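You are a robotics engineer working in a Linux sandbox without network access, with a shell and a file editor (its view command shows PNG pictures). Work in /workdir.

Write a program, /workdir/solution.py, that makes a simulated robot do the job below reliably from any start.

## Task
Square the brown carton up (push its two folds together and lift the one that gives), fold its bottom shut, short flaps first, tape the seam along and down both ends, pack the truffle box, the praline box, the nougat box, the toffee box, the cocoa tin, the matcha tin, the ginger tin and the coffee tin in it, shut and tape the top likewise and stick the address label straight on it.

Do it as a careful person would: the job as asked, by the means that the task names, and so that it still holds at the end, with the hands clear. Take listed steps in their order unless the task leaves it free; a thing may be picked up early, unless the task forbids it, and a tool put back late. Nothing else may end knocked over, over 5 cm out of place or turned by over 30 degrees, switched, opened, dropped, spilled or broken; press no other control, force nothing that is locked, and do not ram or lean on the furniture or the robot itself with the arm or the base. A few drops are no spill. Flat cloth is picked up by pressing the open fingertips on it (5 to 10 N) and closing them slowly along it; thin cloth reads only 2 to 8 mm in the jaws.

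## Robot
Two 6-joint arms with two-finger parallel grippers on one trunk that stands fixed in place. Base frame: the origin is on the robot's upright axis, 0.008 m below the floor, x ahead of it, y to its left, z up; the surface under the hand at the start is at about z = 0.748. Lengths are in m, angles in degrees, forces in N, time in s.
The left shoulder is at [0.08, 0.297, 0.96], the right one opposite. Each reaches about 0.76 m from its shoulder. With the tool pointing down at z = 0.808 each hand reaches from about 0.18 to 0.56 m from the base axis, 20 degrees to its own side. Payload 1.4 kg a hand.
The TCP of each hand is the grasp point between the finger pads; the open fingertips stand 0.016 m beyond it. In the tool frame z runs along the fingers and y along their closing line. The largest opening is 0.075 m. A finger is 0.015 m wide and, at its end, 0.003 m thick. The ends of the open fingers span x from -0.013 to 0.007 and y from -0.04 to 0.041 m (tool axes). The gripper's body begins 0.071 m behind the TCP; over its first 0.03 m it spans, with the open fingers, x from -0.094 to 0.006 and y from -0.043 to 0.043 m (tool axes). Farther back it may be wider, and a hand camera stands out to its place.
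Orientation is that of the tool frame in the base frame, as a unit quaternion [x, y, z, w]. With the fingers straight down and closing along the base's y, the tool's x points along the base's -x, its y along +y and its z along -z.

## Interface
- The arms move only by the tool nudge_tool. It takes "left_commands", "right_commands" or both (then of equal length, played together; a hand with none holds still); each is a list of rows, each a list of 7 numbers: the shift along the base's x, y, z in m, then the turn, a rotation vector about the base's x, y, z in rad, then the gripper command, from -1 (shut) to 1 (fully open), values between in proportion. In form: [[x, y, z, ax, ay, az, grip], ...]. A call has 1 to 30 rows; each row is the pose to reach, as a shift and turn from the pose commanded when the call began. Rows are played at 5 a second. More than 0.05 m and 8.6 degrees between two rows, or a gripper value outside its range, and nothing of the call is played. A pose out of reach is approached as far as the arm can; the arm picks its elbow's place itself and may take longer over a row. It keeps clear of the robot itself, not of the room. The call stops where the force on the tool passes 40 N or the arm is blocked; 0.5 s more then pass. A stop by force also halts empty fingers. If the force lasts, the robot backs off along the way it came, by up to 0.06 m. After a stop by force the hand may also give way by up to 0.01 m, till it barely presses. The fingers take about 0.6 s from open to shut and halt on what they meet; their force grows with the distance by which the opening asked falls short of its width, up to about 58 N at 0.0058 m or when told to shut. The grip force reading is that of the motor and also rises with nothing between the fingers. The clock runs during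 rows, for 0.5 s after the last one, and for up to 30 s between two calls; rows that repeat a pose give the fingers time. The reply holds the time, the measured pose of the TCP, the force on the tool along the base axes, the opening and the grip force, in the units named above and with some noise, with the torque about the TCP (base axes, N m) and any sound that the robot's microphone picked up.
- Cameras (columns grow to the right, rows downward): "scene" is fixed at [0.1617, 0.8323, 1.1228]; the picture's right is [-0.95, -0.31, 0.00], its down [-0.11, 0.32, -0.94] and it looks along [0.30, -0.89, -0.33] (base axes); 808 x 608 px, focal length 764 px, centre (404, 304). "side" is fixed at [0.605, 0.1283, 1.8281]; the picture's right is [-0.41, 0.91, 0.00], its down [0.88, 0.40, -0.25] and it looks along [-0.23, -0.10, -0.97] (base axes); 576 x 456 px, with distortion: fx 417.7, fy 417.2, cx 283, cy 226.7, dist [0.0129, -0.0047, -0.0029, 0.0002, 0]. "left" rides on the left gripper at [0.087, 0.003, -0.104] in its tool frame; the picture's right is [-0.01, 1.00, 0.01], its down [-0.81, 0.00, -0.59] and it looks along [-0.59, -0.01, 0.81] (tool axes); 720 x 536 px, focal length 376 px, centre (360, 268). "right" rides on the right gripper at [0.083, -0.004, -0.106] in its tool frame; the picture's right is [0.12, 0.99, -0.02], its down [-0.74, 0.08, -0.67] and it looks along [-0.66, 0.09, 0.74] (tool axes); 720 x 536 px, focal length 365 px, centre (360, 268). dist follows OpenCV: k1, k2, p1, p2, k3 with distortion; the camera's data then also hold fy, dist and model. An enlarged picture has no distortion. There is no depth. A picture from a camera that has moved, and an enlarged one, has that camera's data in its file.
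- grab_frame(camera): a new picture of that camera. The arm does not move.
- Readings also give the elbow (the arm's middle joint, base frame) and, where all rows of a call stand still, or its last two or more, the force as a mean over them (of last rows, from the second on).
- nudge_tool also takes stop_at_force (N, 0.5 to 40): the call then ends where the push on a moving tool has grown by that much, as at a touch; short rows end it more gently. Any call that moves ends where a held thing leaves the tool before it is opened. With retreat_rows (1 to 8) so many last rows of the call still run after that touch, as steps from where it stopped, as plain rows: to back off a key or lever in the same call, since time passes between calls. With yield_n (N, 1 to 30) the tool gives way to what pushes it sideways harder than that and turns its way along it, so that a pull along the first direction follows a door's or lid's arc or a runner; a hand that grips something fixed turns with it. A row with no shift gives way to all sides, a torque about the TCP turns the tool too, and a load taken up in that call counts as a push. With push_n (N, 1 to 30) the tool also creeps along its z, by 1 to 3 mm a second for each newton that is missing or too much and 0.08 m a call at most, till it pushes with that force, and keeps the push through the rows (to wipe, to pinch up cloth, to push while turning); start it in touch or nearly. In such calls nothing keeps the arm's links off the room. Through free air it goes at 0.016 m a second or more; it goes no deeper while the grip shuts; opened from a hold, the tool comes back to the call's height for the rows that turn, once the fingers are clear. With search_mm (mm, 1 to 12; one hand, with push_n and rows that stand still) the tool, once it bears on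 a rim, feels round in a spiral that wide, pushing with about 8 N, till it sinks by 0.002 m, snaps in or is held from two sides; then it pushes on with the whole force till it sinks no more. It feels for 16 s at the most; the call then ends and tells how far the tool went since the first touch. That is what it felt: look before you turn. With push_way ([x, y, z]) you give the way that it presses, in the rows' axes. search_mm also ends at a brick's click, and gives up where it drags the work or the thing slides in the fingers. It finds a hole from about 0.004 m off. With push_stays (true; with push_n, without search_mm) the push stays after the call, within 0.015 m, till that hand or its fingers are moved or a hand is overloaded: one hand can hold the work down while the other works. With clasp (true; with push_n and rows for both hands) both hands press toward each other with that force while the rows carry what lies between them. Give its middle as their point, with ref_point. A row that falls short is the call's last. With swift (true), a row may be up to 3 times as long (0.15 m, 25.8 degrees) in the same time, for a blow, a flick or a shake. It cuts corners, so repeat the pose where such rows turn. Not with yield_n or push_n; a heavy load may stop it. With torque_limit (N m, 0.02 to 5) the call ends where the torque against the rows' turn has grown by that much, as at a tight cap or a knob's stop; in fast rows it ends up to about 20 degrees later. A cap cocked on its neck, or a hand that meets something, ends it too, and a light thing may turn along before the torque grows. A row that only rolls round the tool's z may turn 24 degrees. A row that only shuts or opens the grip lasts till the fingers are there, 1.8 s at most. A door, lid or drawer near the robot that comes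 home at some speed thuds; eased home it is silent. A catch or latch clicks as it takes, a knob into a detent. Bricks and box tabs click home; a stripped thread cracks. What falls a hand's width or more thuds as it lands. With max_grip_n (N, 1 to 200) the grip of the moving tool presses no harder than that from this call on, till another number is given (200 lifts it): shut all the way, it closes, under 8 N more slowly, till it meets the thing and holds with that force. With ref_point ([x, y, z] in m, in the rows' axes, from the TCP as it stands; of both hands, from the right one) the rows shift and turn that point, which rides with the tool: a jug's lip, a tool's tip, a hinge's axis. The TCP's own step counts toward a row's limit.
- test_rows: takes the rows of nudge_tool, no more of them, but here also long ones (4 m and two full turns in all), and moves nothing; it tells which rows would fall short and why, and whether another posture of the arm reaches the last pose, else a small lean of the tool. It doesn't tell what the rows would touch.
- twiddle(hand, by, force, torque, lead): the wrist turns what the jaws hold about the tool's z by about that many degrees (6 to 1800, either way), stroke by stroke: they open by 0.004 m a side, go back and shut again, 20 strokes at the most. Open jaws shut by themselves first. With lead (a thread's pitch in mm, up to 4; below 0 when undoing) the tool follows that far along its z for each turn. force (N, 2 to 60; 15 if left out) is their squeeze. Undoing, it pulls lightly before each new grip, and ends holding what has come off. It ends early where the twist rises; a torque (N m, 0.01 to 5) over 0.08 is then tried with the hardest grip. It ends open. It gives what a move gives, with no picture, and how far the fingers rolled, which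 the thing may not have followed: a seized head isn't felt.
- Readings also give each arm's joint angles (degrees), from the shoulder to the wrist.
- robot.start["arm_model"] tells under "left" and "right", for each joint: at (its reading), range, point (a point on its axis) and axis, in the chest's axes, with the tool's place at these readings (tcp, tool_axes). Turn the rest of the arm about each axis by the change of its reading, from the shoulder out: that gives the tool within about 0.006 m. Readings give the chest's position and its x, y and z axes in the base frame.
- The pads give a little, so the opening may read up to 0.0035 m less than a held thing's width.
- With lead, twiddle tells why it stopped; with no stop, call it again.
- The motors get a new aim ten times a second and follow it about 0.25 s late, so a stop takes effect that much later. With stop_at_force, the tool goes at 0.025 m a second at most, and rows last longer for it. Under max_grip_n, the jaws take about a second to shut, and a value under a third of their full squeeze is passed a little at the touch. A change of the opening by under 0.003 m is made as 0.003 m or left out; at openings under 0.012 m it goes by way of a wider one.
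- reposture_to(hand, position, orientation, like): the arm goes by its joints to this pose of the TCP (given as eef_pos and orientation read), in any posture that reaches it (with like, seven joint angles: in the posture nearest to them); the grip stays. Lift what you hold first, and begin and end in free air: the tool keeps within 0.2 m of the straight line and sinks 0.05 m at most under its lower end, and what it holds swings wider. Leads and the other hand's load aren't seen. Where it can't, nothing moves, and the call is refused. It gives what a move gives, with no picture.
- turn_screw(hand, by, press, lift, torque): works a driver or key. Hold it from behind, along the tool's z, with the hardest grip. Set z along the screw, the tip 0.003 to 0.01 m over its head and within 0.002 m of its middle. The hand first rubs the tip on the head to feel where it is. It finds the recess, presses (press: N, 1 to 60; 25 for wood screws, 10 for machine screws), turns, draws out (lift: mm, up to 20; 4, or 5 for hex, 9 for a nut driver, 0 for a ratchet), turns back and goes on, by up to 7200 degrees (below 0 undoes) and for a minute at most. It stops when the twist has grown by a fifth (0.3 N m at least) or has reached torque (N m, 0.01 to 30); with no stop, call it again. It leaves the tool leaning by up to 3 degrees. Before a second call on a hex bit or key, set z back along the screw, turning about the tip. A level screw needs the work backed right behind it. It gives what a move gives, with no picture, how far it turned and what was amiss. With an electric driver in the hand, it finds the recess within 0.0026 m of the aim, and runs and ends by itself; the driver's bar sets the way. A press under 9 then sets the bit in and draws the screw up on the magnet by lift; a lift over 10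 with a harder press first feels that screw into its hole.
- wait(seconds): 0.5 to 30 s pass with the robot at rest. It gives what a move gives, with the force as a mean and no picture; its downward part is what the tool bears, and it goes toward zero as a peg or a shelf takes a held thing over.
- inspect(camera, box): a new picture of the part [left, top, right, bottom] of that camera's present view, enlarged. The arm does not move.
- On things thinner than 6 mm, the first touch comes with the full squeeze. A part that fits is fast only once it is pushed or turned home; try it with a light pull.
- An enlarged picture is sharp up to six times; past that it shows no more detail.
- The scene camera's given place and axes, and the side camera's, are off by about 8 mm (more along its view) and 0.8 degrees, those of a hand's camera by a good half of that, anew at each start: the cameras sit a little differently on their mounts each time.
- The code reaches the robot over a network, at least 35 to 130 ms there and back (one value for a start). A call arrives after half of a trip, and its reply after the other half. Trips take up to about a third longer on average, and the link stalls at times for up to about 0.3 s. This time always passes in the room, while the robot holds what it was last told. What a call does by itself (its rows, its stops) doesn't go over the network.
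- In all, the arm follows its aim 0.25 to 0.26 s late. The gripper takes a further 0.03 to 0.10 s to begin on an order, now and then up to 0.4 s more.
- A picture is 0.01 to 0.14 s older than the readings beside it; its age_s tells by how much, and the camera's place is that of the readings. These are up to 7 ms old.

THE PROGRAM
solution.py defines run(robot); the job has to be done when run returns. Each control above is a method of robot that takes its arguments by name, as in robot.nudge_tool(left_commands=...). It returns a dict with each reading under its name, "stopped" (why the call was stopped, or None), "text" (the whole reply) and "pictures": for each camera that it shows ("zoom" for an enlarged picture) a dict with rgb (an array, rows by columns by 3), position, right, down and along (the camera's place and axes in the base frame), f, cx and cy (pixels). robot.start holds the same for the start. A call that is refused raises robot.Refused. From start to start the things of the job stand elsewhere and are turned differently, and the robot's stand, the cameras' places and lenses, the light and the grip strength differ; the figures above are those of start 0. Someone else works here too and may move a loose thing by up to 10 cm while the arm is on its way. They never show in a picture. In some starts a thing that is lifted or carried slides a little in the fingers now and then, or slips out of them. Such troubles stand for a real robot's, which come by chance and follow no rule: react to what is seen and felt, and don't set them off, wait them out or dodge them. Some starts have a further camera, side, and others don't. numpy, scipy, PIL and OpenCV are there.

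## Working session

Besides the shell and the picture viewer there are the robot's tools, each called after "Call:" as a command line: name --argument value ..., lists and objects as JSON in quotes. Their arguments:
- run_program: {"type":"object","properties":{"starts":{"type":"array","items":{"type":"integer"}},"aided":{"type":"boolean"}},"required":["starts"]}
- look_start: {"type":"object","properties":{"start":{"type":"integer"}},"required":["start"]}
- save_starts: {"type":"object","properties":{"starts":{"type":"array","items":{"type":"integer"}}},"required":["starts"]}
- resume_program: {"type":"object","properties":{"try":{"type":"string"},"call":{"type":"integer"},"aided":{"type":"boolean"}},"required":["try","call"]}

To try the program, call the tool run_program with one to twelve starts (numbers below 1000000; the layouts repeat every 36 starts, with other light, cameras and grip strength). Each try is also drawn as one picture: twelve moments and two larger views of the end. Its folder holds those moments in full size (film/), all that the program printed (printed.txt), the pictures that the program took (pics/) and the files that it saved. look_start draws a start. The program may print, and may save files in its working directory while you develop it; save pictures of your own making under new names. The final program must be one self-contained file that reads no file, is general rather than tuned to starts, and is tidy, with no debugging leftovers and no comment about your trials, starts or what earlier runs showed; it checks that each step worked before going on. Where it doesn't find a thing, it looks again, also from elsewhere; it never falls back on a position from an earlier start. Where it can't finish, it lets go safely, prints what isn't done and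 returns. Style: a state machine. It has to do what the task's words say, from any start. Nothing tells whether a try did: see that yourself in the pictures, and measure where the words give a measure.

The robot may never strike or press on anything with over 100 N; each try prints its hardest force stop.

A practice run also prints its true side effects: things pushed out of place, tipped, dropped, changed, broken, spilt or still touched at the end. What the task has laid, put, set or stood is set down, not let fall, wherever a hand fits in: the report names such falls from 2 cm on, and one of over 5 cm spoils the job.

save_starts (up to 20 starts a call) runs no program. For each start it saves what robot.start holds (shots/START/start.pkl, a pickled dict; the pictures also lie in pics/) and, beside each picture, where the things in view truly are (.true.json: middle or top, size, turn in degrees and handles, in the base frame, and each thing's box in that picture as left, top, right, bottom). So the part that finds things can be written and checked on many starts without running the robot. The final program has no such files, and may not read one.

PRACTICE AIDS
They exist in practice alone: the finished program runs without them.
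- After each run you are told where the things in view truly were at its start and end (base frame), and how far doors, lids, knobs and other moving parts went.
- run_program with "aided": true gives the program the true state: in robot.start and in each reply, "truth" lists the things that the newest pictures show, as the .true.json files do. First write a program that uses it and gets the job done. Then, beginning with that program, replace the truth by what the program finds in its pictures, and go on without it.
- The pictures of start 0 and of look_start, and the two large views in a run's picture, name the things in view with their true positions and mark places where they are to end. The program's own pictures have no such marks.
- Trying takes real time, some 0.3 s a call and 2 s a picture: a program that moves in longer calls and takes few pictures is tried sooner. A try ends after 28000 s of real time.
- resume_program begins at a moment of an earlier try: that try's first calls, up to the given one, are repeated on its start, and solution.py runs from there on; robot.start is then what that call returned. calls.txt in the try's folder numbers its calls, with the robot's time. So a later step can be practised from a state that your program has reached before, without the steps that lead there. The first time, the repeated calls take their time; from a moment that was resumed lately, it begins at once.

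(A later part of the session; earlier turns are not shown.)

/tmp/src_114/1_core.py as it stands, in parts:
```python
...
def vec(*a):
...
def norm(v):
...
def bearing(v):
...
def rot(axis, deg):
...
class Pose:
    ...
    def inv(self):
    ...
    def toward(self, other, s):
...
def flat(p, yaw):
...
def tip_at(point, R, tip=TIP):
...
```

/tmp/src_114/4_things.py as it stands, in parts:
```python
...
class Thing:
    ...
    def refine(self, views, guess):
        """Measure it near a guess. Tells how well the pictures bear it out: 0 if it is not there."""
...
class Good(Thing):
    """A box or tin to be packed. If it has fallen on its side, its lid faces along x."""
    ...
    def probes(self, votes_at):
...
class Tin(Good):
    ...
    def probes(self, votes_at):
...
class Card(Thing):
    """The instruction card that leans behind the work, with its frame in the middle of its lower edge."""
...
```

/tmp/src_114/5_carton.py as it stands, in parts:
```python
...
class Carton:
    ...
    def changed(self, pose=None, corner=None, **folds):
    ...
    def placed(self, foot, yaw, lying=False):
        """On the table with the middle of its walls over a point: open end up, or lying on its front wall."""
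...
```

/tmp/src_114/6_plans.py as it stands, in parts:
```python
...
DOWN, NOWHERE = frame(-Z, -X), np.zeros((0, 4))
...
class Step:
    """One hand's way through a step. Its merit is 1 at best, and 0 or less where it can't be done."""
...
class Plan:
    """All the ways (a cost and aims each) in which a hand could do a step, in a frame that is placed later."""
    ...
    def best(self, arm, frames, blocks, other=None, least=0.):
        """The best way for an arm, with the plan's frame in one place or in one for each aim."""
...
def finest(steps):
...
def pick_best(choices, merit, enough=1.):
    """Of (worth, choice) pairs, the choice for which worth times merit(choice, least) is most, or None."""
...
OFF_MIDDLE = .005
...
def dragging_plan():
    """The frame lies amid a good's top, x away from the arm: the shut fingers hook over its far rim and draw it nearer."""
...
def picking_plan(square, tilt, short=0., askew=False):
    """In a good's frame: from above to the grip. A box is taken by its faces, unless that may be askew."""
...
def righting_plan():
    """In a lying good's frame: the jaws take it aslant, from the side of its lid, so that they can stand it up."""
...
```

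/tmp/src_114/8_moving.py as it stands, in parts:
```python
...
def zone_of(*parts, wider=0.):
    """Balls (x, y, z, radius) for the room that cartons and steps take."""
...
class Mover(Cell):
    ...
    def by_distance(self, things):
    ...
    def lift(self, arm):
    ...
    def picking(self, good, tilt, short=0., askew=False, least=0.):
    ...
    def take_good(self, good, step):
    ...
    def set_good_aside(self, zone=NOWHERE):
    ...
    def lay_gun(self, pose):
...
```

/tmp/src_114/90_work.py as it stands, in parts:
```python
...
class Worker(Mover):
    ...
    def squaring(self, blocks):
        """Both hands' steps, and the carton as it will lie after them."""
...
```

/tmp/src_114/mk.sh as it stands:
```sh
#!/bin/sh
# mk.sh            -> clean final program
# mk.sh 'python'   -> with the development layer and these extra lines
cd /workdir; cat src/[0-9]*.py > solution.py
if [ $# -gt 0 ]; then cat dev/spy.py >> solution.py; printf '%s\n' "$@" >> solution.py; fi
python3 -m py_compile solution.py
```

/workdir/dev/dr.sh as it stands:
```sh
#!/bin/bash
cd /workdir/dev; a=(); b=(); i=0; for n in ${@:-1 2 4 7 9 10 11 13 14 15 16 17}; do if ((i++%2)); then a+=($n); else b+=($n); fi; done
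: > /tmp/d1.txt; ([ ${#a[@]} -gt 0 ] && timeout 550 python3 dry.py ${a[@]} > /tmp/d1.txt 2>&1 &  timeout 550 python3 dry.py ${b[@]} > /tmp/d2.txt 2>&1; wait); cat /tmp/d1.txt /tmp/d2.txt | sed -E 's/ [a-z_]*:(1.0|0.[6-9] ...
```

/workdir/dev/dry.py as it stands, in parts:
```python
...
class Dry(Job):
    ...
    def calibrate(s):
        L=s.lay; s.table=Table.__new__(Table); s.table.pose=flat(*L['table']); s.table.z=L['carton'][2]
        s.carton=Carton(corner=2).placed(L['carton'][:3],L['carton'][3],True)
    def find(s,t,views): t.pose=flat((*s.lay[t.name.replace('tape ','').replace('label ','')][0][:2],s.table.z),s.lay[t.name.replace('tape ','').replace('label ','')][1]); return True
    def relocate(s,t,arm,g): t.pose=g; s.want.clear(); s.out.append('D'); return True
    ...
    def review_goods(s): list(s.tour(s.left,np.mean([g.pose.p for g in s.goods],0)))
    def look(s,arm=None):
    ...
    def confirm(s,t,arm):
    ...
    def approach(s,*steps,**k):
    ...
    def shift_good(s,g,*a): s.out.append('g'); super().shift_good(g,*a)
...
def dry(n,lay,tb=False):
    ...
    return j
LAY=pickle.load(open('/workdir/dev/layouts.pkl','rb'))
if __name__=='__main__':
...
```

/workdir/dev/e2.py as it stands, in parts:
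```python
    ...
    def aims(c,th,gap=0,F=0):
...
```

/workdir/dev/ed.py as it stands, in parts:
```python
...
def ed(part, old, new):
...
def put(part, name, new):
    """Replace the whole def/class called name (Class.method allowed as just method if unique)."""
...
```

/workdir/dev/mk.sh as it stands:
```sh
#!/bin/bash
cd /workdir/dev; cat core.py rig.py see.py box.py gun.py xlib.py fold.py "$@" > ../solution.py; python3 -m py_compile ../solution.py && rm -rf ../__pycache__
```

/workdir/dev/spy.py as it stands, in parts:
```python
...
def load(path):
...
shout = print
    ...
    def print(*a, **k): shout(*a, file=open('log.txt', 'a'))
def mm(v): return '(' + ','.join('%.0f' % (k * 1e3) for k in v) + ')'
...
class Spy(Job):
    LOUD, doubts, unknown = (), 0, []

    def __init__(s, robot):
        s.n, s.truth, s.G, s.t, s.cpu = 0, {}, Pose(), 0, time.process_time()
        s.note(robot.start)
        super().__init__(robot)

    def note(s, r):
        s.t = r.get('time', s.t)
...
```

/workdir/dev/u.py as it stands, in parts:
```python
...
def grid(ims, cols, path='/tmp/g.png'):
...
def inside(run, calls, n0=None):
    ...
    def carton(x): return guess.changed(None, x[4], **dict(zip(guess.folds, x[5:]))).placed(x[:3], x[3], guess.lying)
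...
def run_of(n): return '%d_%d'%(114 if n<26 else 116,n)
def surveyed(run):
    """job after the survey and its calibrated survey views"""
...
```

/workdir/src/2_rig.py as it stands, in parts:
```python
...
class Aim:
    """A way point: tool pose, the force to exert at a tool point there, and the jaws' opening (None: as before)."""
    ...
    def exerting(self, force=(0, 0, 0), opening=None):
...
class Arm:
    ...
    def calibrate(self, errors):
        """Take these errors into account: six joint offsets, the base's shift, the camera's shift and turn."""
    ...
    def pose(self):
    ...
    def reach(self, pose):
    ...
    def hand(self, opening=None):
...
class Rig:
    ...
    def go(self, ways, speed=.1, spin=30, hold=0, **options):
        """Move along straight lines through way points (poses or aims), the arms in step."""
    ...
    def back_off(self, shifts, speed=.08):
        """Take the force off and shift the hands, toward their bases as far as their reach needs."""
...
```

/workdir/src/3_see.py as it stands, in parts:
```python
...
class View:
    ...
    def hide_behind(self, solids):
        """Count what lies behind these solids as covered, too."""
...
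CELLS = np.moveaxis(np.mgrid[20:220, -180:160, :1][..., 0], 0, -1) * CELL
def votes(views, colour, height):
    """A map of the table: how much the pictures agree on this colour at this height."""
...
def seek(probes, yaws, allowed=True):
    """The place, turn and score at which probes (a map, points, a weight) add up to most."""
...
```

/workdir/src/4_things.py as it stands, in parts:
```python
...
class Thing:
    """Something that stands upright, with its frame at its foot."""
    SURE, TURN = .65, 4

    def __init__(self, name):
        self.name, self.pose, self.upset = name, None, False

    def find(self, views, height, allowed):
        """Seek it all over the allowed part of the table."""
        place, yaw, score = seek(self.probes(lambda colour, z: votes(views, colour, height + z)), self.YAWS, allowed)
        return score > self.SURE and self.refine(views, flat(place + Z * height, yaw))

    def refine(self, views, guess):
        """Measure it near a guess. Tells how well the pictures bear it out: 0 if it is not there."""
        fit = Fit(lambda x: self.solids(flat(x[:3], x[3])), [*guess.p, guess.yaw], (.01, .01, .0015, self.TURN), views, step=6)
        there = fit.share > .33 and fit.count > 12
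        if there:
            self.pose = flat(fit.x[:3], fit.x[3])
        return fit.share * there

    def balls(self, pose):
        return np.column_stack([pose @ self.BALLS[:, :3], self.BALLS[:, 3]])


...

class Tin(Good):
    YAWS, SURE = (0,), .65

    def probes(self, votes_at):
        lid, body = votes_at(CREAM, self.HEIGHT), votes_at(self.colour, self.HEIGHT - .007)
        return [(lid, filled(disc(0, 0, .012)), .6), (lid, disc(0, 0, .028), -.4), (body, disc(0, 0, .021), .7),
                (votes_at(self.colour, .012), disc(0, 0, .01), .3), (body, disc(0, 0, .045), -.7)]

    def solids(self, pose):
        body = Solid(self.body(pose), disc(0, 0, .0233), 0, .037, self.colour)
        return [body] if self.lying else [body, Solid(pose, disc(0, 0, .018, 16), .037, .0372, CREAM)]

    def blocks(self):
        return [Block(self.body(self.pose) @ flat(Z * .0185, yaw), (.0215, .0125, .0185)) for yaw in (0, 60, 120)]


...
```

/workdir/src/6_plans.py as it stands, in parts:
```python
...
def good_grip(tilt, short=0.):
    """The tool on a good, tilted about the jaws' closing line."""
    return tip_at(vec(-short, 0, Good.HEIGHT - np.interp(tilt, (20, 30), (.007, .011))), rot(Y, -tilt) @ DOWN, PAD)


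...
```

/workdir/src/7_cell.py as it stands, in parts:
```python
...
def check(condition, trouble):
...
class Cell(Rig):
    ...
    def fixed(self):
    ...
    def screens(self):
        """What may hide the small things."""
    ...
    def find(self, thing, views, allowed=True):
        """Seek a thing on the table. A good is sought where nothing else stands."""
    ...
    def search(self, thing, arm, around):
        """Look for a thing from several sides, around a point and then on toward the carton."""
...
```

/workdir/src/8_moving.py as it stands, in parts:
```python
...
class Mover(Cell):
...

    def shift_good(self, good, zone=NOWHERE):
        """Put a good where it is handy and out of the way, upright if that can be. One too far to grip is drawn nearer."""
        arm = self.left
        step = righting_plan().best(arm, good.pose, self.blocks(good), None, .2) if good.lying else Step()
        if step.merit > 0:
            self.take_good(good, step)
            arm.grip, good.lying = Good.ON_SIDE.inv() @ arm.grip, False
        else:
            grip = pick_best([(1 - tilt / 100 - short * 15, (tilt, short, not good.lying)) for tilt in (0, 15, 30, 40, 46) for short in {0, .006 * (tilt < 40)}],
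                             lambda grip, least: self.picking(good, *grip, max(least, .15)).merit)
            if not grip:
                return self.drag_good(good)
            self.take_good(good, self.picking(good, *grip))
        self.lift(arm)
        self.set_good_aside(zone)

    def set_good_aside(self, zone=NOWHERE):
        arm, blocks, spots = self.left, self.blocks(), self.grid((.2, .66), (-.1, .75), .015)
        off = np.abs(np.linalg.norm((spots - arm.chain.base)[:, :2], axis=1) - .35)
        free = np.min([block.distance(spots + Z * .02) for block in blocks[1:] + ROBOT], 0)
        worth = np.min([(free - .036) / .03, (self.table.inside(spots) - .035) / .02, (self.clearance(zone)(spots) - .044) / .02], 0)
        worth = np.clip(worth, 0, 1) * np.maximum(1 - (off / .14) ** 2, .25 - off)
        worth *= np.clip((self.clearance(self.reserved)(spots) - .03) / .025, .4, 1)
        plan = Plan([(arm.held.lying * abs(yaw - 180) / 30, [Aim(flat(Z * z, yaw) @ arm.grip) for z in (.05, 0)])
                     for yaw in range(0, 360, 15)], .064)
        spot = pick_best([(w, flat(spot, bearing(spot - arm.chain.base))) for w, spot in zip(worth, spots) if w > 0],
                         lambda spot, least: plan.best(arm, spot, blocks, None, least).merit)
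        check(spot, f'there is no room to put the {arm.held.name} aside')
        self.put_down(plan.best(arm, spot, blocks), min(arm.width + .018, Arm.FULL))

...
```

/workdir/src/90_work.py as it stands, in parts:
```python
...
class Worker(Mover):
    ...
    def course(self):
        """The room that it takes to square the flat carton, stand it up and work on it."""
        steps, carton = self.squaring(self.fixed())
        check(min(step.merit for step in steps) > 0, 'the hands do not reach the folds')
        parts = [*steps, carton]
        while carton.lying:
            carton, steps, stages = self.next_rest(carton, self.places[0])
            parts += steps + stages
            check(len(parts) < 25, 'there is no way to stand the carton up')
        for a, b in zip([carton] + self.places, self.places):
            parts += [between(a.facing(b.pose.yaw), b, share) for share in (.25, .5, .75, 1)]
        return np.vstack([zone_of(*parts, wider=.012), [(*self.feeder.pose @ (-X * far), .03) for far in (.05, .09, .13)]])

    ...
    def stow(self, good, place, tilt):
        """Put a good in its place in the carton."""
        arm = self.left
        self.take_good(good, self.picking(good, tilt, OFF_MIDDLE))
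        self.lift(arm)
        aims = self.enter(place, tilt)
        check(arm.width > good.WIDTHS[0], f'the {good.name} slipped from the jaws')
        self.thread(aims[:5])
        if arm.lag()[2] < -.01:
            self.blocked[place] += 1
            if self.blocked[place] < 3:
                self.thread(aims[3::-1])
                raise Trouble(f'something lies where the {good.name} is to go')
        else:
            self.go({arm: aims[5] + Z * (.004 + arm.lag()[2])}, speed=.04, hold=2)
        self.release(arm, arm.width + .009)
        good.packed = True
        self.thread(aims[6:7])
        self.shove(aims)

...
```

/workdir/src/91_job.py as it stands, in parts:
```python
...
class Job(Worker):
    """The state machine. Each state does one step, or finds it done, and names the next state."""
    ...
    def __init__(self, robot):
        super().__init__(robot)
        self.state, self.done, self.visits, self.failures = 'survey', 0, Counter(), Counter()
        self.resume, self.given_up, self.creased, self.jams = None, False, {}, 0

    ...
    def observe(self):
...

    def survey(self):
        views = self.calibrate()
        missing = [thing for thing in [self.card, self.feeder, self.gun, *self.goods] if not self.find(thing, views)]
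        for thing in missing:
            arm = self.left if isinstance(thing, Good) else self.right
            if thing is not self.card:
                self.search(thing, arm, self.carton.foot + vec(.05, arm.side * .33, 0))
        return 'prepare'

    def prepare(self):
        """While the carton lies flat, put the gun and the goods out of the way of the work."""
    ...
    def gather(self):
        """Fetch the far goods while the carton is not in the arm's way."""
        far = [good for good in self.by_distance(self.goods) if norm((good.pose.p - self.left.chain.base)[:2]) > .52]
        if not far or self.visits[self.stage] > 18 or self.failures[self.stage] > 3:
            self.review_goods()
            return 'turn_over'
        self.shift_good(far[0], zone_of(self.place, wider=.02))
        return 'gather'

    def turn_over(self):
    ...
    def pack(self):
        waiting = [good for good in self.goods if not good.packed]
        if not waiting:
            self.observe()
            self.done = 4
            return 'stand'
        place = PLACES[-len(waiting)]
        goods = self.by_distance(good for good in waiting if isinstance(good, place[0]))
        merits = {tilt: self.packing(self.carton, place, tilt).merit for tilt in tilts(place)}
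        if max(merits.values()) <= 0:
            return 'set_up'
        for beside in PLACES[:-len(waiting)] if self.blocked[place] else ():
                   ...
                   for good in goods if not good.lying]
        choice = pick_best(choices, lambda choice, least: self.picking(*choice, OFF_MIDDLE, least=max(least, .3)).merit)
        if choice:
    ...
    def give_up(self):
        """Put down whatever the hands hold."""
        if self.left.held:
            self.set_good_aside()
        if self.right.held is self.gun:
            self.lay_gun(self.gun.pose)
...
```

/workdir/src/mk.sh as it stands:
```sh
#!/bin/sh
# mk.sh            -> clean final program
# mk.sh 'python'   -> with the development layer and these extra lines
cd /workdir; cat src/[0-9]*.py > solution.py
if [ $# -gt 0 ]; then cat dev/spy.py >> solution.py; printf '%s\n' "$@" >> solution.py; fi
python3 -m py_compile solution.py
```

View /tmp/g.png

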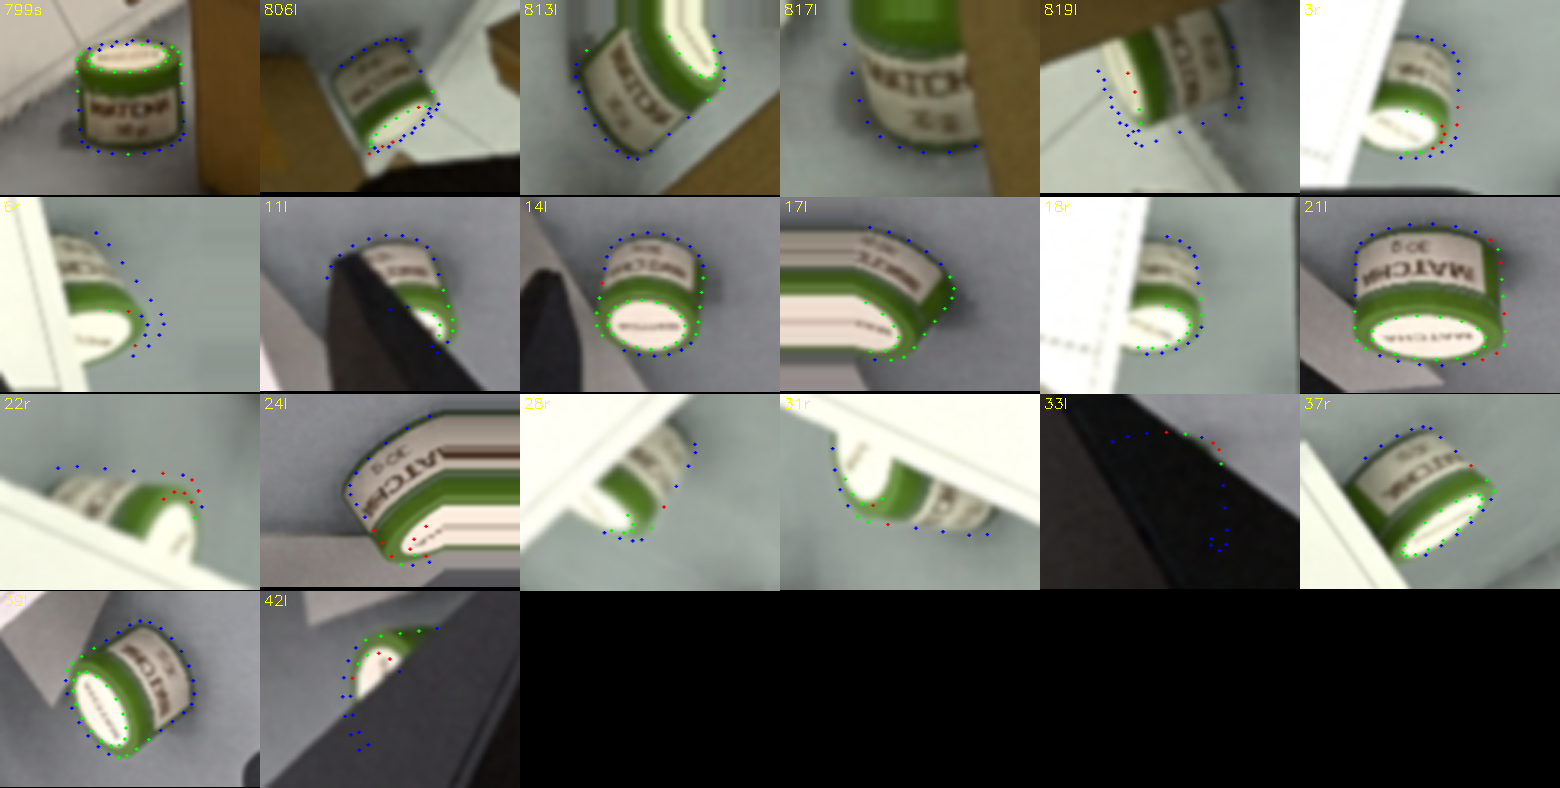

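```bash
cd /workdir; dev/q <<'E'
from ed import *
ed(4,"    SURE, TURN = .65, 4\n","    SURE, BORNE_OUT, TURN = .65, .33, 4\n")
ed(4,"there = fit.share > .33 and","there = fit.share > self.BORNE_OUT and")
ed(4,"""class Tin(Good):
    YAWS, SURE = (0,), .65
""",'''class Tin(Good):
    """A band of paper hides the colour of half its side."""
    YAWS, SURE, BORNE_OUT = (0,), .65, .22
''')
put(91,'Job.survey','''    def survey(self):
        views = self.calibrate()
        self.find(self.card, views, self.table.inside(CELLS) > .3)
        for view in views:
            view.hide_behind(self.screens())
        for thing in [thing for thing in (self.feeder, self.gun, *self.goods) if not self.find(thing, views)]:
            arm = self.left if isinstance(thing, Good) else self.right
            self.search(thing, arm, self.carton.foot + self.table.pose.R @ (.05, arm.side * .33, 0))
        return 'prepare'
''')
E
dev/q <<'E'
from u import *
for n in range(18,36):
    j,V=surveyed(run_of(n)); c=Card('card'); z=j.table.z
    place,yaw,score=seek(c.probes(lambda colour,h: votes(V,colour,z+h)),c.YAWS,j.table.inside(CELLS)>.3)
    r=c.refine(V,flat(place+Z*z,yaw)); print(n,mm(place[:2]),yaw,'%.2f %.2f'%(score,r),end=' | ')
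E
```

```text
18 (720,-40) 0 1.44 0.67 | 19 (685,60) 0 1.35 0.68 | 20 (770,110) -4 1.32 0.75 | 21 (745,95) 2 1.35 0.85 | 22 (715,-35) -4 1.19 0.68 | 23 (490,-400) -38 1.33 0.69 | 24 (750,-15) -8 1.08 0.67 | 25 (785,45) 2 1.35 0.59 | 26 (665,15) 4 1.38 0.87 | 27 (725,30) 4 1.33 0.85 | 28 (715,15) 8 1.40 0.67 | 29 (830,90) 0 1.40 0.70 | 30 (680,-95) -12 1.31 0.64 | 31 (630,-165) 4 1.36 0.77 | 32 (650,-55) -4 1.35 0.69 | 33 (665,25) 0 1.21 0.69 | 34 (705,120) 2 1.44 0.82 | 35 (770,-15) -4 1.31 0.77 | 
```

```bash
cd /workdir; dev/lg.sh 116 27 29 33 | grep -v "bare 0\|slip (\| see " | cut -c1-200 | head -50; cat dev/lg.sh
```

```text
--- 116_start27
#112 stand: the hand cannot get at the coffee tin
#129 stand: the hand cannot get at the coffee tin
#146 stand: the hand cannot get at the coffee tin
!! 176 carry_toward.unpinch out of reach ["right hand out of reach, approached as far as the arm can: row 1 (row 1: the arm can't tak"]
!! 388 lift.back_off stopped in row 6 (left hand): the held thing left the tool ['stopped in row 6 (left hand): the held thing left the tool; the commanded pose is now th
#388 gather: the cocoa tin slipped from the jaws
#406 MOVED cocoa tin by (-18,-4,-1)
#428 gather: the ginger tin was not where it had been
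!! 499 slide.back_off None ['stopped in row 3 (right hand): the held thing left the tool; the commanded pose is now the']
!! 1029 slide.back_off None ['stopped in row 6 (right hand): the held thing left the tool; the commanded pose is now the']
The carton is packed, taped and labelled.
--- 116_start29
!! 284 lift.back_off stopped in row 6 (right hand): the held thing left the tool ['stopped in row 6 (right hand): the held thing left the tool; the commanded pose is now 
#284 tape: the tape gun slipped from the jaws
#409 gather: the left hand does not reach [0.697 0.489 0.761]
#732 pack: the coffee tin was not where it had been
!! 1118 slide.back_off None ['stopped in row 5 (left hand): the held thing left the tool; the commanded pose is now the ']
The carton is packed, taped and labelled.
--- 116_start33
#497 pack: the praline box is not in the jaws
#514 MOVED praline box by (-44,-49,0)
#573 pack: the hand cannot get at the nougat box
#589 pack: the hand cannot get at the nougat box
#605 pack: the hand cannot get at the nougat box
#621 pack: the hand cannot get at the nougat box
#!/bin/sh
# lg.sh run [starts]: anomalies in the logs
r=$1; shift
for d in $(if [ $# -gt 0 ]; then for s in $@; do echo /workdir/runs/${r}_start$s; done; else ls -d /workdir/runs/${r}_start*; fi); do echo "--- ${d##*/}"; python3 - $d/log.txt <<'PY'
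import sys,re
L=open(sys.argv[1]).read().split('\n')
for i,l in enumerate(L):
    if not l or l.startswith(('=','gauge','  places','Not done')) or re.search(r"None \[('heard: (snap|rip)',? ?)+\]",l): continue
    if 'crease' in l and 'held thing left' in l: continue
    m=re.search(r' off \((-?\d+),(-?\d+)\) (-?\d+)',l)
    if m and max(abs(int(k)) for k in m.groups())<8: continue
    m=re.search(r'see (\S+) \((-?\d+),(-?\d+),\d+\) y(-?\d+) .. c(\d+).*T\((-?\d+),(-?\d+),\d+\) y(-?\d+) t-?\d+ c(\d+)',l)
    if m:
        s,x,y,a,c,X,Y,A,C=map(float,m.groups())
        if s>1.1 and (l.endswith('?') or max(abs(x-X),abs(y-Y))<7 and abs(a-A)<3 and abs(c-C)<5): continue
    n='' if l[0]==' ' else next((re.search(r'#\d+',k).group()+' ' for k in L[i:] if k.startswith('=')),'')
    print(n+l.strip().replace('; the commanded pose is now the measured one','')[:170])
PY
done
```

```bash
cd /workdir; dev/q <<'E'
from ed import *
import pickle, numpy as np
L=pickle.load(open('/workdir/dev/layouts.pkl','rb')); L[24]['card']=(np.array([.75,-.015,.732]),-8.); pickle.dump(L,open('/workdir/dev/layouts.pkl','wb'))
ed(6,"np.interp(tilt, (20, 30), (.007, .011))","np.interp(abs(tilt), (20, 30), (.007, .011))")
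put(8,'Mover.picking','''    def picking(self, arm, good, tilt, short=0., askew=False, least=0.):
        return picking_plan(good.square, tilt, short, askew).best(arm, good.pose, self.blocks(good), None, least)
''')
put(8,'Mover.drag_good','''    def take_anyhow(self, arm, good):
        """Take a good by the best grip that this hand finds, so that it can be stood upright if that can be. Tells whether it did."""
        step = righting_plan().best(arm, good.pose, self.blocks(good), None, .2) if good.lying else Step()
        if step.merit > 0:
            self.take_good(good, step)
            arm.grip, good.lying = Good.ON_SIDE.inv() @ arm.grip, False
            return True
        grips = [(1 - abs(tilt) / 100 - short * 15, (tilt, short, not good.lying))
                 for tilt in (0, 15, 30, 40, 46, -16, -28) for short in {0, .006 * (tilt < 40)}]
        grip = pick_best(grips, lambda grip, least: self.picking(arm, good, *grip, max(least, .15)).merit)
        if grip:
            self.take_good(good, self.picking(arm, good, *grip))
        return bool(grip)

    def drag_good(self, good):
        top = good.pose.p + Z * (2 * Good.ON_SIDE.p[2] if good.lying else Good.HEIGHT)
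        step = finest(dragging_plan().best(arm, flat(top, bearing(top - arm.chain.base)), self.blocks(good)) for arm in self.arms)
        check(step.merit > 0, f'the hands cannot get at the {good.name}')
        self.approach(step, opening=0)
        arm, slip = step.arm, self.confirm(good, step.arm) @ top - top
        slip = max((slip, slip / 2, slip * 0), key=lambda slip: min(arm.reach(step.aims[1].pose + slip), 1))
        above, on, near = (aim + slip for aim in step.aims)
        self.go({arm: [above, on]}, speed=.04, hold=2)
        self.go({arm: [near, near.exerting() + Z * .03]}, speed=.03, hold=1)
        self.relocate(good, arm, good.pose + (near.pose.p - on.pose.p) * .7)
''')
put(8,'Mover.shift_good','''    def shift_good(self, good, zone=NOWHERE):
        """Put a good out of the way and handy for the left hand. One too far for it is passed on by the right hand, or drawn nearer."""
        arm = next((arm for arm in self.arms if not arm.held and self.take_anyhow(arm, good)), None)
        if arm:
            self.lift(arm)
            self.set_good_aside(arm, zone if arm is self.left else NOWHERE)
        else:
            self.drag_good(good)
''')
ed(8,"""    def set_good_aside(self, zone=NOWHERE):
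        arm, blocks, spots = self.left, self.blocks(), self.grid((.2, .66), (-.1, .75), .015)
        off = np.abs(np.linalg.norm((spots - arm.chain.base)[:, :2], axis=1) - .35)
""","""    def set_good_aside(self, arm, zone=NOWHERE):
        blocks, spots = self.blocks(), self.grid((.2, .66), (-.1, .75), .015)
        off = np.abs(np.linalg.norm((spots - self.left.chain.base)[:, :2], axis=1) - .35)
""")
ed(90,"self.picking(good, tilt, OFF_MIDDLE))","self.picking(arm, good, tilt, OFF_MIDDLE))")
ed(91,"self.picking(*choice, OFF_MIDDLE","self.picking(self.left, *choice, OFF_MIDDLE")
put(91,'Job.take_stock','''    def unload(self):
        for arm in self.arms:
            if isinstance(arm.held, Good):
                self.set_good_aside(arm)

    def take_stock(self):
        self.unload()
        self.observe()
        if self.right.held is self.gun:
            self.lay_gun(self.gun.pose)
        self.review_goods()
        return self.resume
''')
ed(91,'''hold."""
        if self.left.held:
            self.set_good_aside()
''','''hold."""
        self.unload()
''')
ed(90,'''        """The room that it takes to square the flat carton, stand it up and work on it."""''','''        """The room that it takes to square the flat carton, stand it up and work on it, and the room that it shuts off behind it."""''')
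ed(90,"        parts = [*steps, carton]\n","        parts = steps + [carton.changed(carton.pose + X * far) for far in (0, .1)]\n")
ed('dry.py',"def find(s,t,views): t.pose","def find(s,t,views,*a): t.pose")
ed('dry.py',"""L['carton'][3],True)
""","""L['carton'][3],True); return []
    def peer(s,arm=None): return s.look(arm)
""")
E
dev/dr.sh 18 19 20 21 22 24 25 26 27 28 29 30 31 32 33 34 35
```

```text
19 ok cpu 28 sim 1581 g g GUN1(.42,-.55,52) C(.43,-.13,-46) stand:.5 g S(.43,-.13,-76) turn_over:.4/6s C(.42,.05,-120) set_up:.3 pack:.3 C(.48,-.13,-44) S(.52,-.07,-44)
21 ok cpu 33 sim 1639 g g GUN1(.51,-.54,36) C(.43,-.13,-46) g g g gather:.4 S(.43,-.13,-76) turn_over:.4/5s C(.42,.05,-120) set_up:.3 pack:.3 C(.48,-.13,-44) S(.40,-.04,-59) label:.5/13s
24 FAIL gather: loop @[] cpu 12 sim 935 g g GUN1(.25,-.67,-4) g g prepare:.3/5s C(.43,-.13,-46) stand:.5 g g g g g g g g g g g g g g g g g g g g g g g g g
26 ok cpu 25 sim 1680 g g GUN1(.43,-.61,28) prepare:.3/4s S(.43,-.01,-85) C(.38,-.01,-85) C(.43,-.13,-46) stand:.5 g g S(.43,-.13,-76) turn_over:.4/6s C(.42,.05,-120) set_up:.3 pack:.3 C(.48,-.13,-44) S(.49,-.07,-44)
28 ok cpu 22 sim 1563 g g GUN1(.44,-.64,28) C(.42,-.13,-46) g S(.40,-.13,-76) turn_over:.4/6s C(.42,.05,-120) set_up:.4 pack:.3 C(.48,-.13,-44)
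30 ok cpu 27 sim 1660 g g g g GUN1(.46,-.64,28) prepare:.5/5s S(.46,-.04,-101) C(.41,-.03,-101) C(.43,-.13,-46) stand:.5 g S(.43,-.13,-76) turn_over:.4/6s C(.42,.05,-120) set_up:.3 pack:.3 C(.48,-.13,-44) S(.46,-.10,-74) label:.4/4s
32 ok cpu 27 sim 1624 g GUN1(.38,-.64,28) S(.43,-.07,-99) C(.38,-.06,-99) C(.42,-.13,-46) stand:.5 g S(.40,-.13,-76) turn_over:.4/6s C(.42,.05,-120) set_up:.4 pack:.3 C(.48,-.13,-44) S(.40,-.10,-74) label:.4/4s
34 ok cpu 26 sim 1698 g g g g GUN1(.30,-.35,-76) S(.46,.02,-78) C(.41,.01,-78) C(.43,-.13,-46) stand:.5 g g g S(.43,-.13,-76) turn_over:.4/6s C(.42,.05,-120) set_up:.3 pack:.3 C(.48,-.13,-44) S(.49,-.07,-44)
18 ok cpu 29 sim 1641 g GUN1(.27,-.60,4) C(.43,-.13,-46) g g S(.43,-.13,-76) turn_over:.4/7s C(.42,.05,-120) set_up:.3 pack:.3 C(.48,-.13,-44) S(.49,-.13,-44)
20 ok cpu 24 sim 1690 g g GUN1(.31,-.56,20) S(.46,-.04,-93) C(.41,-.04,-93) C(.43,-.13,-46) stand:.5 g g g S(.43,-.13,-76) turn_over:.4/5s C(.42,.05,-120) set_up:.3 pack:.3 C(.48,-.13,-44) S(.46,-.10,-44)
22 ok cpu 23 sim 1588 g g GUN1(.56,-.53,-92) g C(.43,-.13,-46) g g g S(.43,-.13,-76) turn_over:.4/6s C(.42,.05,-120) set_up:.3 pack:.3 C(.48,-.13,-44)
25 FAIL prepare: the hands do not reach the folds @['course'] cpu 1 sim 0
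27 ok cpu 22 sim 1597 g GUN1(.48,-.59,36) C(.43,-.13,-46) g g g S(.43,-.13,-76) turn_over:.4/6s C(.42,.05,-120) set_up:.3 pack:.3 C(.48,-.13,-44) S(.43,-.10,-44)
29 ok cpu 25 sim 1718 g g GUN1(.43,-.59,28) C(.48,-.12,-43) stand:.4 g D g g D g D g g D g D g gather:.0 S(.49,-.13,-76) turn_over:.4/4s C(.46,.05,-120) pack:.3 C(.48,-.13,-44) S(.49,-.04,-44)
31 ok cpu 23 sim 1647 g GUN1(.38,-.69,12) C(.42,-.13,-46) g g D g g D g gather:.1 S(.40,-.13,-76) turn_over:.4/6s C(.42,.05,-120) set_up:.4 g pack:.3 C(.46,-.13,-44)
33 ok cpu 30 sim 1670 g g g GUN1(.46,-.62,28) S(.43,-.01,-86) C(.38,-.01,-86) C(.43,-.13,-46) stand:.5 g S(.43,-.13,-76) turn_over:.4/6s C(.42,.05,-120) set_up:.3 g pack:.3 C(.48,-.13,-44) S(.40,-.04,-74) label:.4/3s
35 ok cpu 23 sim 1662 g g D GUN1(.49,-.61,28) g prepare:.1/4s C(.43,-.13,-46) g g g D g gather:.1 S(.43,-.13,-76) turn_over:.4/5s C(.43,.05,-120) set_up:.3 pack:.3 C(.48,-.13,-44) S(.43,-.10,-44)
```

```bash
cd /workdir; sed -i 's/for far in (0, .1)\]/for far in (0, .2)]/' src/90_work.py; dev/dr.sh 24 27 31 35 18 22; cat src/5_carton.py
```

```text
27 ok cpu 26 sim 1597 g GUN1(.48,-.59,36) C(.43,-.13,-46) g g g S(.43,-.13,-76) turn_over:.4/6s C(.42,.05,-120) set_up:.3 pack:.3 C(.48,-.13,-44) S(.43,-.10,-44)
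35 ok cpu 23 sim 1662 g g D GUN1(.49,-.61,28) g prepare:.1/4s C(.43,-.13,-46) g g g D g gather:.1 S(.43,-.13,-76) turn_over:.4/5s C(.43,.05,-120) set_up:.3 pack:.3 C(.48,-.13,-44) S(.43,-.10,-44)
22 ok cpu 22 sim 1588 g g GUN1(.56,-.53,-92) g C(.43,-.13,-46) g g g S(.43,-.13,-76) turn_over:.4/6s C(.42,.05,-120) set_up:.3 pack:.3 C(.48,-.13,-44)
24 FAIL gather: loop @[] cpu 15 sim 935 g g GUN1(.25,-.67,-4) g g prepare:.3/7s C(.43,-.13,-46) stand:.5 g g g g g g g g g g g g g g g g g g g g g g g g g
31 ok cpu 25 sim 1656 g g D GUN1(.38,-.69,12) g prepare:.1/5s C(.42,-.13,-46) g g D g gather:.1 S(.40,-.13,-76) turn_over:.4/6s C(.42,.05,-120) set_up:.4 g pack:.3 C(.46,-.13,-44)
18 ok cpu 23 sim 1641 g GUN1(.27,-.60,4) C(.43,-.13,-46) g g S(.43,-.13,-76) turn_over:.4/6s C(.42,.05,-120) set_up:.3 pack:.3 C(.48,-.13,-44) S(.49,-.13,-44)


# ---------------------------------------------------------------- the carton

LONG, SHORT, WALL, FLAP, BOARD, SLOT = .23, .16, .101, .08, .0035, .0043
ENDS, SIDES = ('right', 'left'), ('front', 'back')


class Carton:
    """The carton. Its frame lies amid the hinges of the open end, z out of that end, x toward the right wall."""

    def __init__(self, pose=Pose(), corner=90, closed=False, folds=None):
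        self.pose, self.corner, self.closed = pose, corner, closed
        self.folds = dict.fromkeys(ENDS + SIDES, 0) | (folds or {})
        self.depth = WALL + (BOARD if closed else FLAP)

    def changed(self, pose=None, corner=None, **folds):
        return Carton(pose or self.pose, corner or self.corner, self.closed, self.folds | folds)

    def placed(self, foot, yaw, lying=False):
        """On the table with the middle of its walls over a point: open end up, or lying on its front wall."""
        if not lying:
            return self.changed(flat(foot + Z * self.depth, yaw))
        R = rot(Z, yaw) @ rot(X, 90)
        return self.changed(Pose(foot + Z * (BOARD + SHORT / 2 * sin(self.corner)) + R[:, 2] * WALL / 2, R))

    def facing(self, yaw):
        """The same standing carton, with its walls named so that its frame is turned about this far."""
        if abs(wrap(self.pose.yaw - yaw)) < 90:
            return self
        return self.changed(self.pose @ flat((0, 0, 0), 180), **dict(zip(ENDS[::-1] + SIDES[::-1], self.folds.values())))

    @property
    def lying(self):
        return self.pose.R[2, 2] < .7

    @property
    def middle(self):
        return self.pose @ vec(0, 0, -WALL / 2)

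    @property
    def foot(self):
        return vec(*self.middle[:2], self.points()[:, 2].min())

    def points(self):
        """Points all over the room that it takes."""
        u, v, w = np.mgrid[-.5:.5:8j, -.5:.5:6j, -self.depth:FLAP * cos(min(self.folds.values())):8j].reshape(3, -1)
        return self.pose @ np.column_stack([u * (LONG + 2 * BOARD) + v * SHORT * cos(self.corner),
                                            v * (SHORT * sin(self.corner) + 2 * BOARD), w])

    def hinge(self, side):
        """Frame on the middle of a flap's hinge, x out of the wall, and half the hinge's length."""
        across, sign = heading(self.corner), 1 if side in ('right', 'back') else -1
        if side in SIDES:
            return self.pose @ flat(sign * across * SHORT / 2, sign * 90), LONG / 2
        return self.pose @ flat(vec(sign * LONG / 2, 0, -BOARD), self.corner - sign * 90), SHORT / 2

    def flap(self, side, fold):
        """Frame on the middle of the hinge: z toward the flap's free edge, x out of its outer face."""
        return self.hinge(side)[0] @ Pose(R=rot(Y, -fold))

    def blocks(self, without=()):
        blocks = []
        for side, fold in self.folds.items():
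            hinge, half = self.hinge(side)
            blocks.append(Block(hinge @ Pose((BOARD / 2, 0, -self.depth / 2)), (BOARD / 2, half, self.depth / 2)))
            if side not in without:
                blocks.append(Block(self.flap(side, fold) @ Pose((BOARD / 2, 0, FLAP / 2)), (BOARD / 2, half, FLAP / 2)))
        return blocks

    def halo(self):
        """The room that it may take if it has been pushed a little."""
        base = flat(self.foot, self.pose.yaw)
        return Block(base, np.abs(base.inv() @ self.points()).max(0) + (.025, .025, 0))

    def solids(self):
        solids = []
        for side, fold in self.folds.items():
            hinge, half = self.hinge(side)
            height, sheet = WALL - 2 * BOARD * (side in ENDS), oblong(0, BOARD, SLOT - half, half - SLOT)
            far = hinge @ Pose((0, 0, -height), rot(X, 180) @ rot(Y, -90 * self.closed))
            solids += [Solid(hinge, oblong(0, BOARD, -half, half), -height, 0, BROWN),
                       Solid(hinge @ Pose(R=rot(Y, -fold)), sheet, 0, FLAP, BROWN, fold < 75),
                       Solid(far, sheet, 0, FLAP, BROWN, not self.closed)]
        return solids
```

```bash
cd /workdir; dev/q <<'E'
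from dry import *
k=[0]
def sg(s,g,*a):
    p=g.pose.p; Job.shift_good(s,g,*a); print(s.state,g.name,mm(p[:2]),mm(g.pose.p[:2])); k[0]+=1
    check(k[0]<9,'stop')
Dry.shift_good=sg
j=dry(24,LAY[24]); print([(g.name[:4],mm(g.pose.p[:2])) for g in j.goods])
E
```

```text
prepare coffee tin (403,154) (380,410)
prepare praline box (676,-106) (350,230)
prepare nougat box (470,139) (365,320)
prepare ginger tin (593,120) (515,275)
gather toffee box (588,333) (560,350)
gather cocoa tin (675,194) (605,260)
gather cocoa tin (605,260) (605,260)
gather cocoa tin (605,260) (605,260)
gather cocoa tin (605,260) (605,260)
24 FAIL gather: stop @['sg'] cpu 14 sim 661 survey:1.0 GUN1(0.25,-0.67,-4) prepare:0.3/7s square:1.0 C(0.43,-0.13,-46) stand:0.5 fold:0.7/3s tape:0.9 check_tape:1.0
[('truf', '(466,371)'), ('pral', '(350,230)'), ('noug', '(365,320)'), ('toff', '(560,350)'), ('coco', '(605,260)'), ('matc', '(433,266)'), ('ging', '(515,275)'), ('coff', '(380,410)')]
```

```bash
cd /workdir; dev/q <<'E'
from ed import *
ed(91,"""        far = [good for good in self.by_distance(self.goods) if norm((good.pose.p - self.left.chain.base)[:2]) > .52]
""","""        far = [good for good in self.by_distance(self.goods)
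               if norm((good.pose.p - self.left.chain.base)[:2]) > (.61 if good in self.fetched else .52)]
""")
ed(91,"""zone_of(self.place, wider=.02))
""","""zone_of(self.place, wider=.02))
        self.fetched.append(far[0])
""")
ed(91,"self.resume, self.given_up, self.creased, self.jams = None, False, {}, 0","self.resume, self.given_up, self.creased, self.jams, self.fetched = None, False, {}, 0, []")
ed('spy.py',"LOUD, doubts, unknown = (), 0, []","LOUD, doubts, unknown, fetched = (), 0, [], []")
E
dev/dr.sh 24; dev/q <<'E'
from dry import *
j=Dry(25,LAY[25]); j.survey(); c=j.carton
for dy in (0,-.03,-.06):
  for dx in (0,-.03):
    for t in (0,10,20):
        j.carton=c.placed(c.foot+vec(dx,dy,0),c.pose.yaw+t,True); print(dx,dy,t,['%.2f'%s.merit for s in j.squaring(j.fixed())[0]],end=' | ')
    print()
for n in range(36):
    j=Dry(n,LAY[n]); j.survey(); print(n,['%.2f'%s.merit for s in j.squaring(j.fixed())[0]],end=' | ')
E
```

```text
24 ok cpu 27 sim 1708 g g GUN1(.25,-.67,-4) g g prepare:.3/7s C(.43,-.13,-46) stand:.5 g g S(.43,-.13,-76) turn_over:.4/5s C(.40,.04,-96) C(.42,.05,-120) g pack:.3 C(.48,-.13,-44)
0 0 0 ['-1.00', '0.30'] | 0 0 10 ['0.30', '0.30'] | 0 0 20 ['0.67', '0.30'] | 
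-0.03 0 0 ['-1.00', '0.45'] | -0.03 0 10 ['0.31', '0.45'] | -0.03 0 20 ['1.00', '0.67'] | 
0 -0.03 0 ['-1.00', '0.45'] | 0 -0.03 10 ['0.30', '0.45'] | 0 -0.03 20 ['1.00', '0.45'] | 
-0.03 -0.03 0 ['0.09', '0.85'] | -0.03 -0.03 10 ['0.58', '0.67'] | -0.03 -0.03 20 ['1.00', '0.67'] | 
0 -0.06 0 ['-1.00', '0.63'] | 0 -0.06 10 ['0.57', '0.67'] | 0 -0.06 20 ['1.00', '0.54'] | 
-0.03 -0.06 0 ['0.28', '1.00'] | -0.03 -0.06 10 ['0.56', '0.67'] | -0.03 -0.06 20 ['1.00', '0.67'] | 
0 ['1.00', '1.00'] | 1 ['1.00', '0.67'] | 2 ['1.00', '0.30'] | 3 ['1.00', '0.82'] | 4 ['0.94', '1.00'] | 5 ['1.00', '0.92'] | 6 ['1.00', '1.00'] | 7 ['1.00', '1.00'] | 8 ['1.00', '1.00'] | 9 ['1.00', '1.00'] | 10 ['0.08', '0.65'] | 11 ['0.83', '0.45'] | 12 ['1.00', '1.00'] | 13 ['1.00', '0.67'] | 14 ['1.00', '1.00'] | 15 ['1.00', '0.45'] | 16 ['0.45', '0.28'] | 17 ['0.29', '0.43'] | 18 ['1.00', '1.00'] | 19 ['1.00', '0.63'] | 20 ['1.00', '1.00'] | 21 ['0.75', '0.67'] | 22 ['1.00', '1.00'] | 23 ['0.67', '-1.00'] | 24 ['1.00', '0.99'] | 25 ['-1.00', '0.30'] | 26 ['1.00', '1.00'] | 27 ['1.00', '0.86'] | 28 ['1.00', '0.80'] | 29 ['1.00', '0.67'] | 30 ['1.00', '1.00'] | 31 ['1.00', '0.85'] | 32 ['1.00', '1.00'] | 33 ['0.86', '1.00'] | 34 ['1.00', '0.82'] | 35 ['1.00', '0.67'] | 
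```

```bash
cd /workdir; grep -n "STIFFNESS\|^TIP" src/1_core.py | head -4; cat > /tmp/hook.py <<'E'
RESUME='114_start25'
def HOOK(job):
    arm=job.left
    for (px,py),shift,turn,force in (((-.06,0),(-.04,-.04,0),20,7),((-.12,0),(.04,.05,0),-25,7),((-.06,0),(-.04,-.04,0),25,12)):
        c=job.carton; a=flat(c.foot,c.pose.yaw); b=flat(c.foot+shift,c.pose.yaw+turn)
        frames=[a,a,a]+[a.toward(b,s) for s in (.33,.66,1)]
        def way(R):
            p=Aim(tip_at(vec(px,py,.007),R))
            return [p+Z*.03,p]+[p.exerting(-Z*force)]*4
        step=Plan([(0,way(rot(Z,y)@DOWN)) for y in range(0,360,15)],.075).best(arm,frames,job.fixed())
        job.approach(step,opening=.075)
        job.go({arm:step.aims[1:3]},speed=.04,hold=1)
        job.go({arm:step.aims[3:]},speed=.04,spin=15,hold=2)
        job.back_off({arm:Z*.03})
        job.carton,job.likely=c.placed(b.p,b.yaw,True),[c]
        n=job.observe()
        shout(step.merit,'wanted',mm(vec(*shift)),turn,'got',mm(n.foot-c.foot),round(n.pose.yaw-c.pose.yaw))
    job.state=None
E
src/mk.sh "$(cat /tmp/hook.py)"
```

```text
112:TIP = vec(-.003, 0, .016)
113:STIFFNESS = vec(80, 80, 80, 10, 10, 10)
212:        return sum(np.sum(axes * np.cross(at - points, force), 1) for force, at in forces) / STIFFNESS
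```

Call:
resume_program --try "114_start25" --call 43 --aided true

```text
start 25: the program ran to its end; ended at 93 s after 27 calls; force stops 0; side effects: none; picture: runs/119_start25/film.png
truly, at the start (base frame, m): brown carton middle [0.527, 0.136, 0.747], turned -109.0 degrees; truffle box middle [0.686, 0.039, 0.763], turned 100.0 degrees; brown carton inside top [0.485, 0.151, 0.829], turned -109.0 degrees; praline box middle [0.639, 0.302, 0.763], turned 132.0 degrees; nougat box middle [0.361, 0.156, 0.763], turned 175.0 degrees; toffee box middle [0.732, 0.2, 0.763], turned 33.0 degrees; cocoa tin middle [0.543, 0.365, 0.764], turned -73.0 degrees; matcha tin middle [0.655, 0.394, 0.764], turned -110.0 degrees; ginger tin middle [0.464, 0.41, 0.764], turned 73.0 degrees; coffee tin middle [0.399, 0.478, 0.764], turned -46.0 degrees; address label middle [0.546, -0.455, 0.821], turned -90.0 degrees; brown carton back bottom flap middle [0.389, 0.015, 0.757], turned to 0.0 degrees (shut 90.0, open 0.0); brown carton right bottom flap middle [0.381, -0.02, 0.75], turned to -0.0 degrees (shut 90.0, open 0.0); brown carton left bottom flap middle [0.456, 0.198, 0.754], turned to 0.0 degrees (shut 90.0, open 0.0); brown carton front bottom flap middle [0.441, 0.166, 0.747], turned to 0.0 degrees (shut 90.0, open 0.0); brown carton back wall middle [0.475, -0.015, 0.757], turned to 178.0 degrees (shut 90.0, open 0.0)
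truly, at the end (base frame, m): brown carton middle [0.479, 0.085, 0.747], turned -111.0 degrees; truffle box middle [0.686, 0.039, 0.763], turned 100.0 degrees; brown carton inside top [0.437, 0.101, 0.829], turned -111.0 degrees; praline box middle [0.639, 0.302, 0.763], turned 132.0 degrees; nougat box middle [0.337, 0.157, 0.763], turned 165.0 degrees; toffee box middle [0.732, 0.2, 0.763], turned 33.0 degrees; cocoa tin middle [0.543, 0.365, 0.764], turned -73.0 degrees; matcha tin middle [0.655, 0.394, 0.764], turned -110.0 degrees; ginger tin middle [0.464, 0.41, 0.764], turned 73.0 degrees; coffee tin middle [0.399, 0.478, 0.764], turned -46.0 degrees; address label middle [0.546, -0.455, 0.821], turned -90.0 degrees; brown carton left bottom flap middle [0.41, 0.149, 0.754], turned to 0.0 degrees (shut 90.0, open 0.0); brown carton front bottom flap middle [0.394, 0.117, 0.747], turned to 0.0 degrees (shut 90.0, open 0.0); brown carton left wall middle [0.492, 0.117, 0.754], turned to 2.0 degrees (shut 90.0, open 0.0); brown carton right wall middle [0.409, -0.098, 0.75], turned to 2.0 degrees (shut 90.0, open 0.0); brown carton back wall middle [0.422, -0.065, 0.757], turned to 178.0 degrees (shut 90.0, open 0.0)
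truly, parts that move: brown carton back bottom flap turns from 90 (shut) to 0 (open) degrees: 0 at the start, 0 to 0 on the way, 0 at the end; brown carton right bottom flap turns from 90 (shut) to 0 (open) degrees: -0 at the start, -0 to -0 on the way, -0 at the end; brown carton left bottom flap turns from 90 (shut) to 0 (open) degrees: 0 at the start, 0 to 0 on the way, 0 at the end; brown carton front bottom flap turns from 90 (shut) to 0 (open) degrees: 0 at the start, 0 to 0 on the way, 0 at the end; brown carton back wall turns from 90 (shut) to 0 (open) degrees: 178 at the start, 178 to 178 on the way, 178 at the end; brown carton back top flap turns from 90 (shut) to 0 (open) degrees: 0 at the start, 0 to 0 on the way, 0 at the end; brown carton left wall turns from 90 (shut) to 0 (open) degrees: 2 at the start, 2 to 2 on the way, 2 at the end; brown carton left top flap turns from 90 (shut) to 0 (open) degrees: 0 at the start, 0 to 0.3 on the way, 0.3 at the end
resumed 114_start25 43
0.6274104344743612 wanted (-40,-40,0) 20 got (-39,-33,1) 4
0.6628287706184053 wanted (40,50,0) -25 got (37,17,-0) -11
0.6584863209022764 wanted (-40,-40,0) 25 got (-48,-35,-0) 5
done 0 {('prepare', 0, 0): 1} 70
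```

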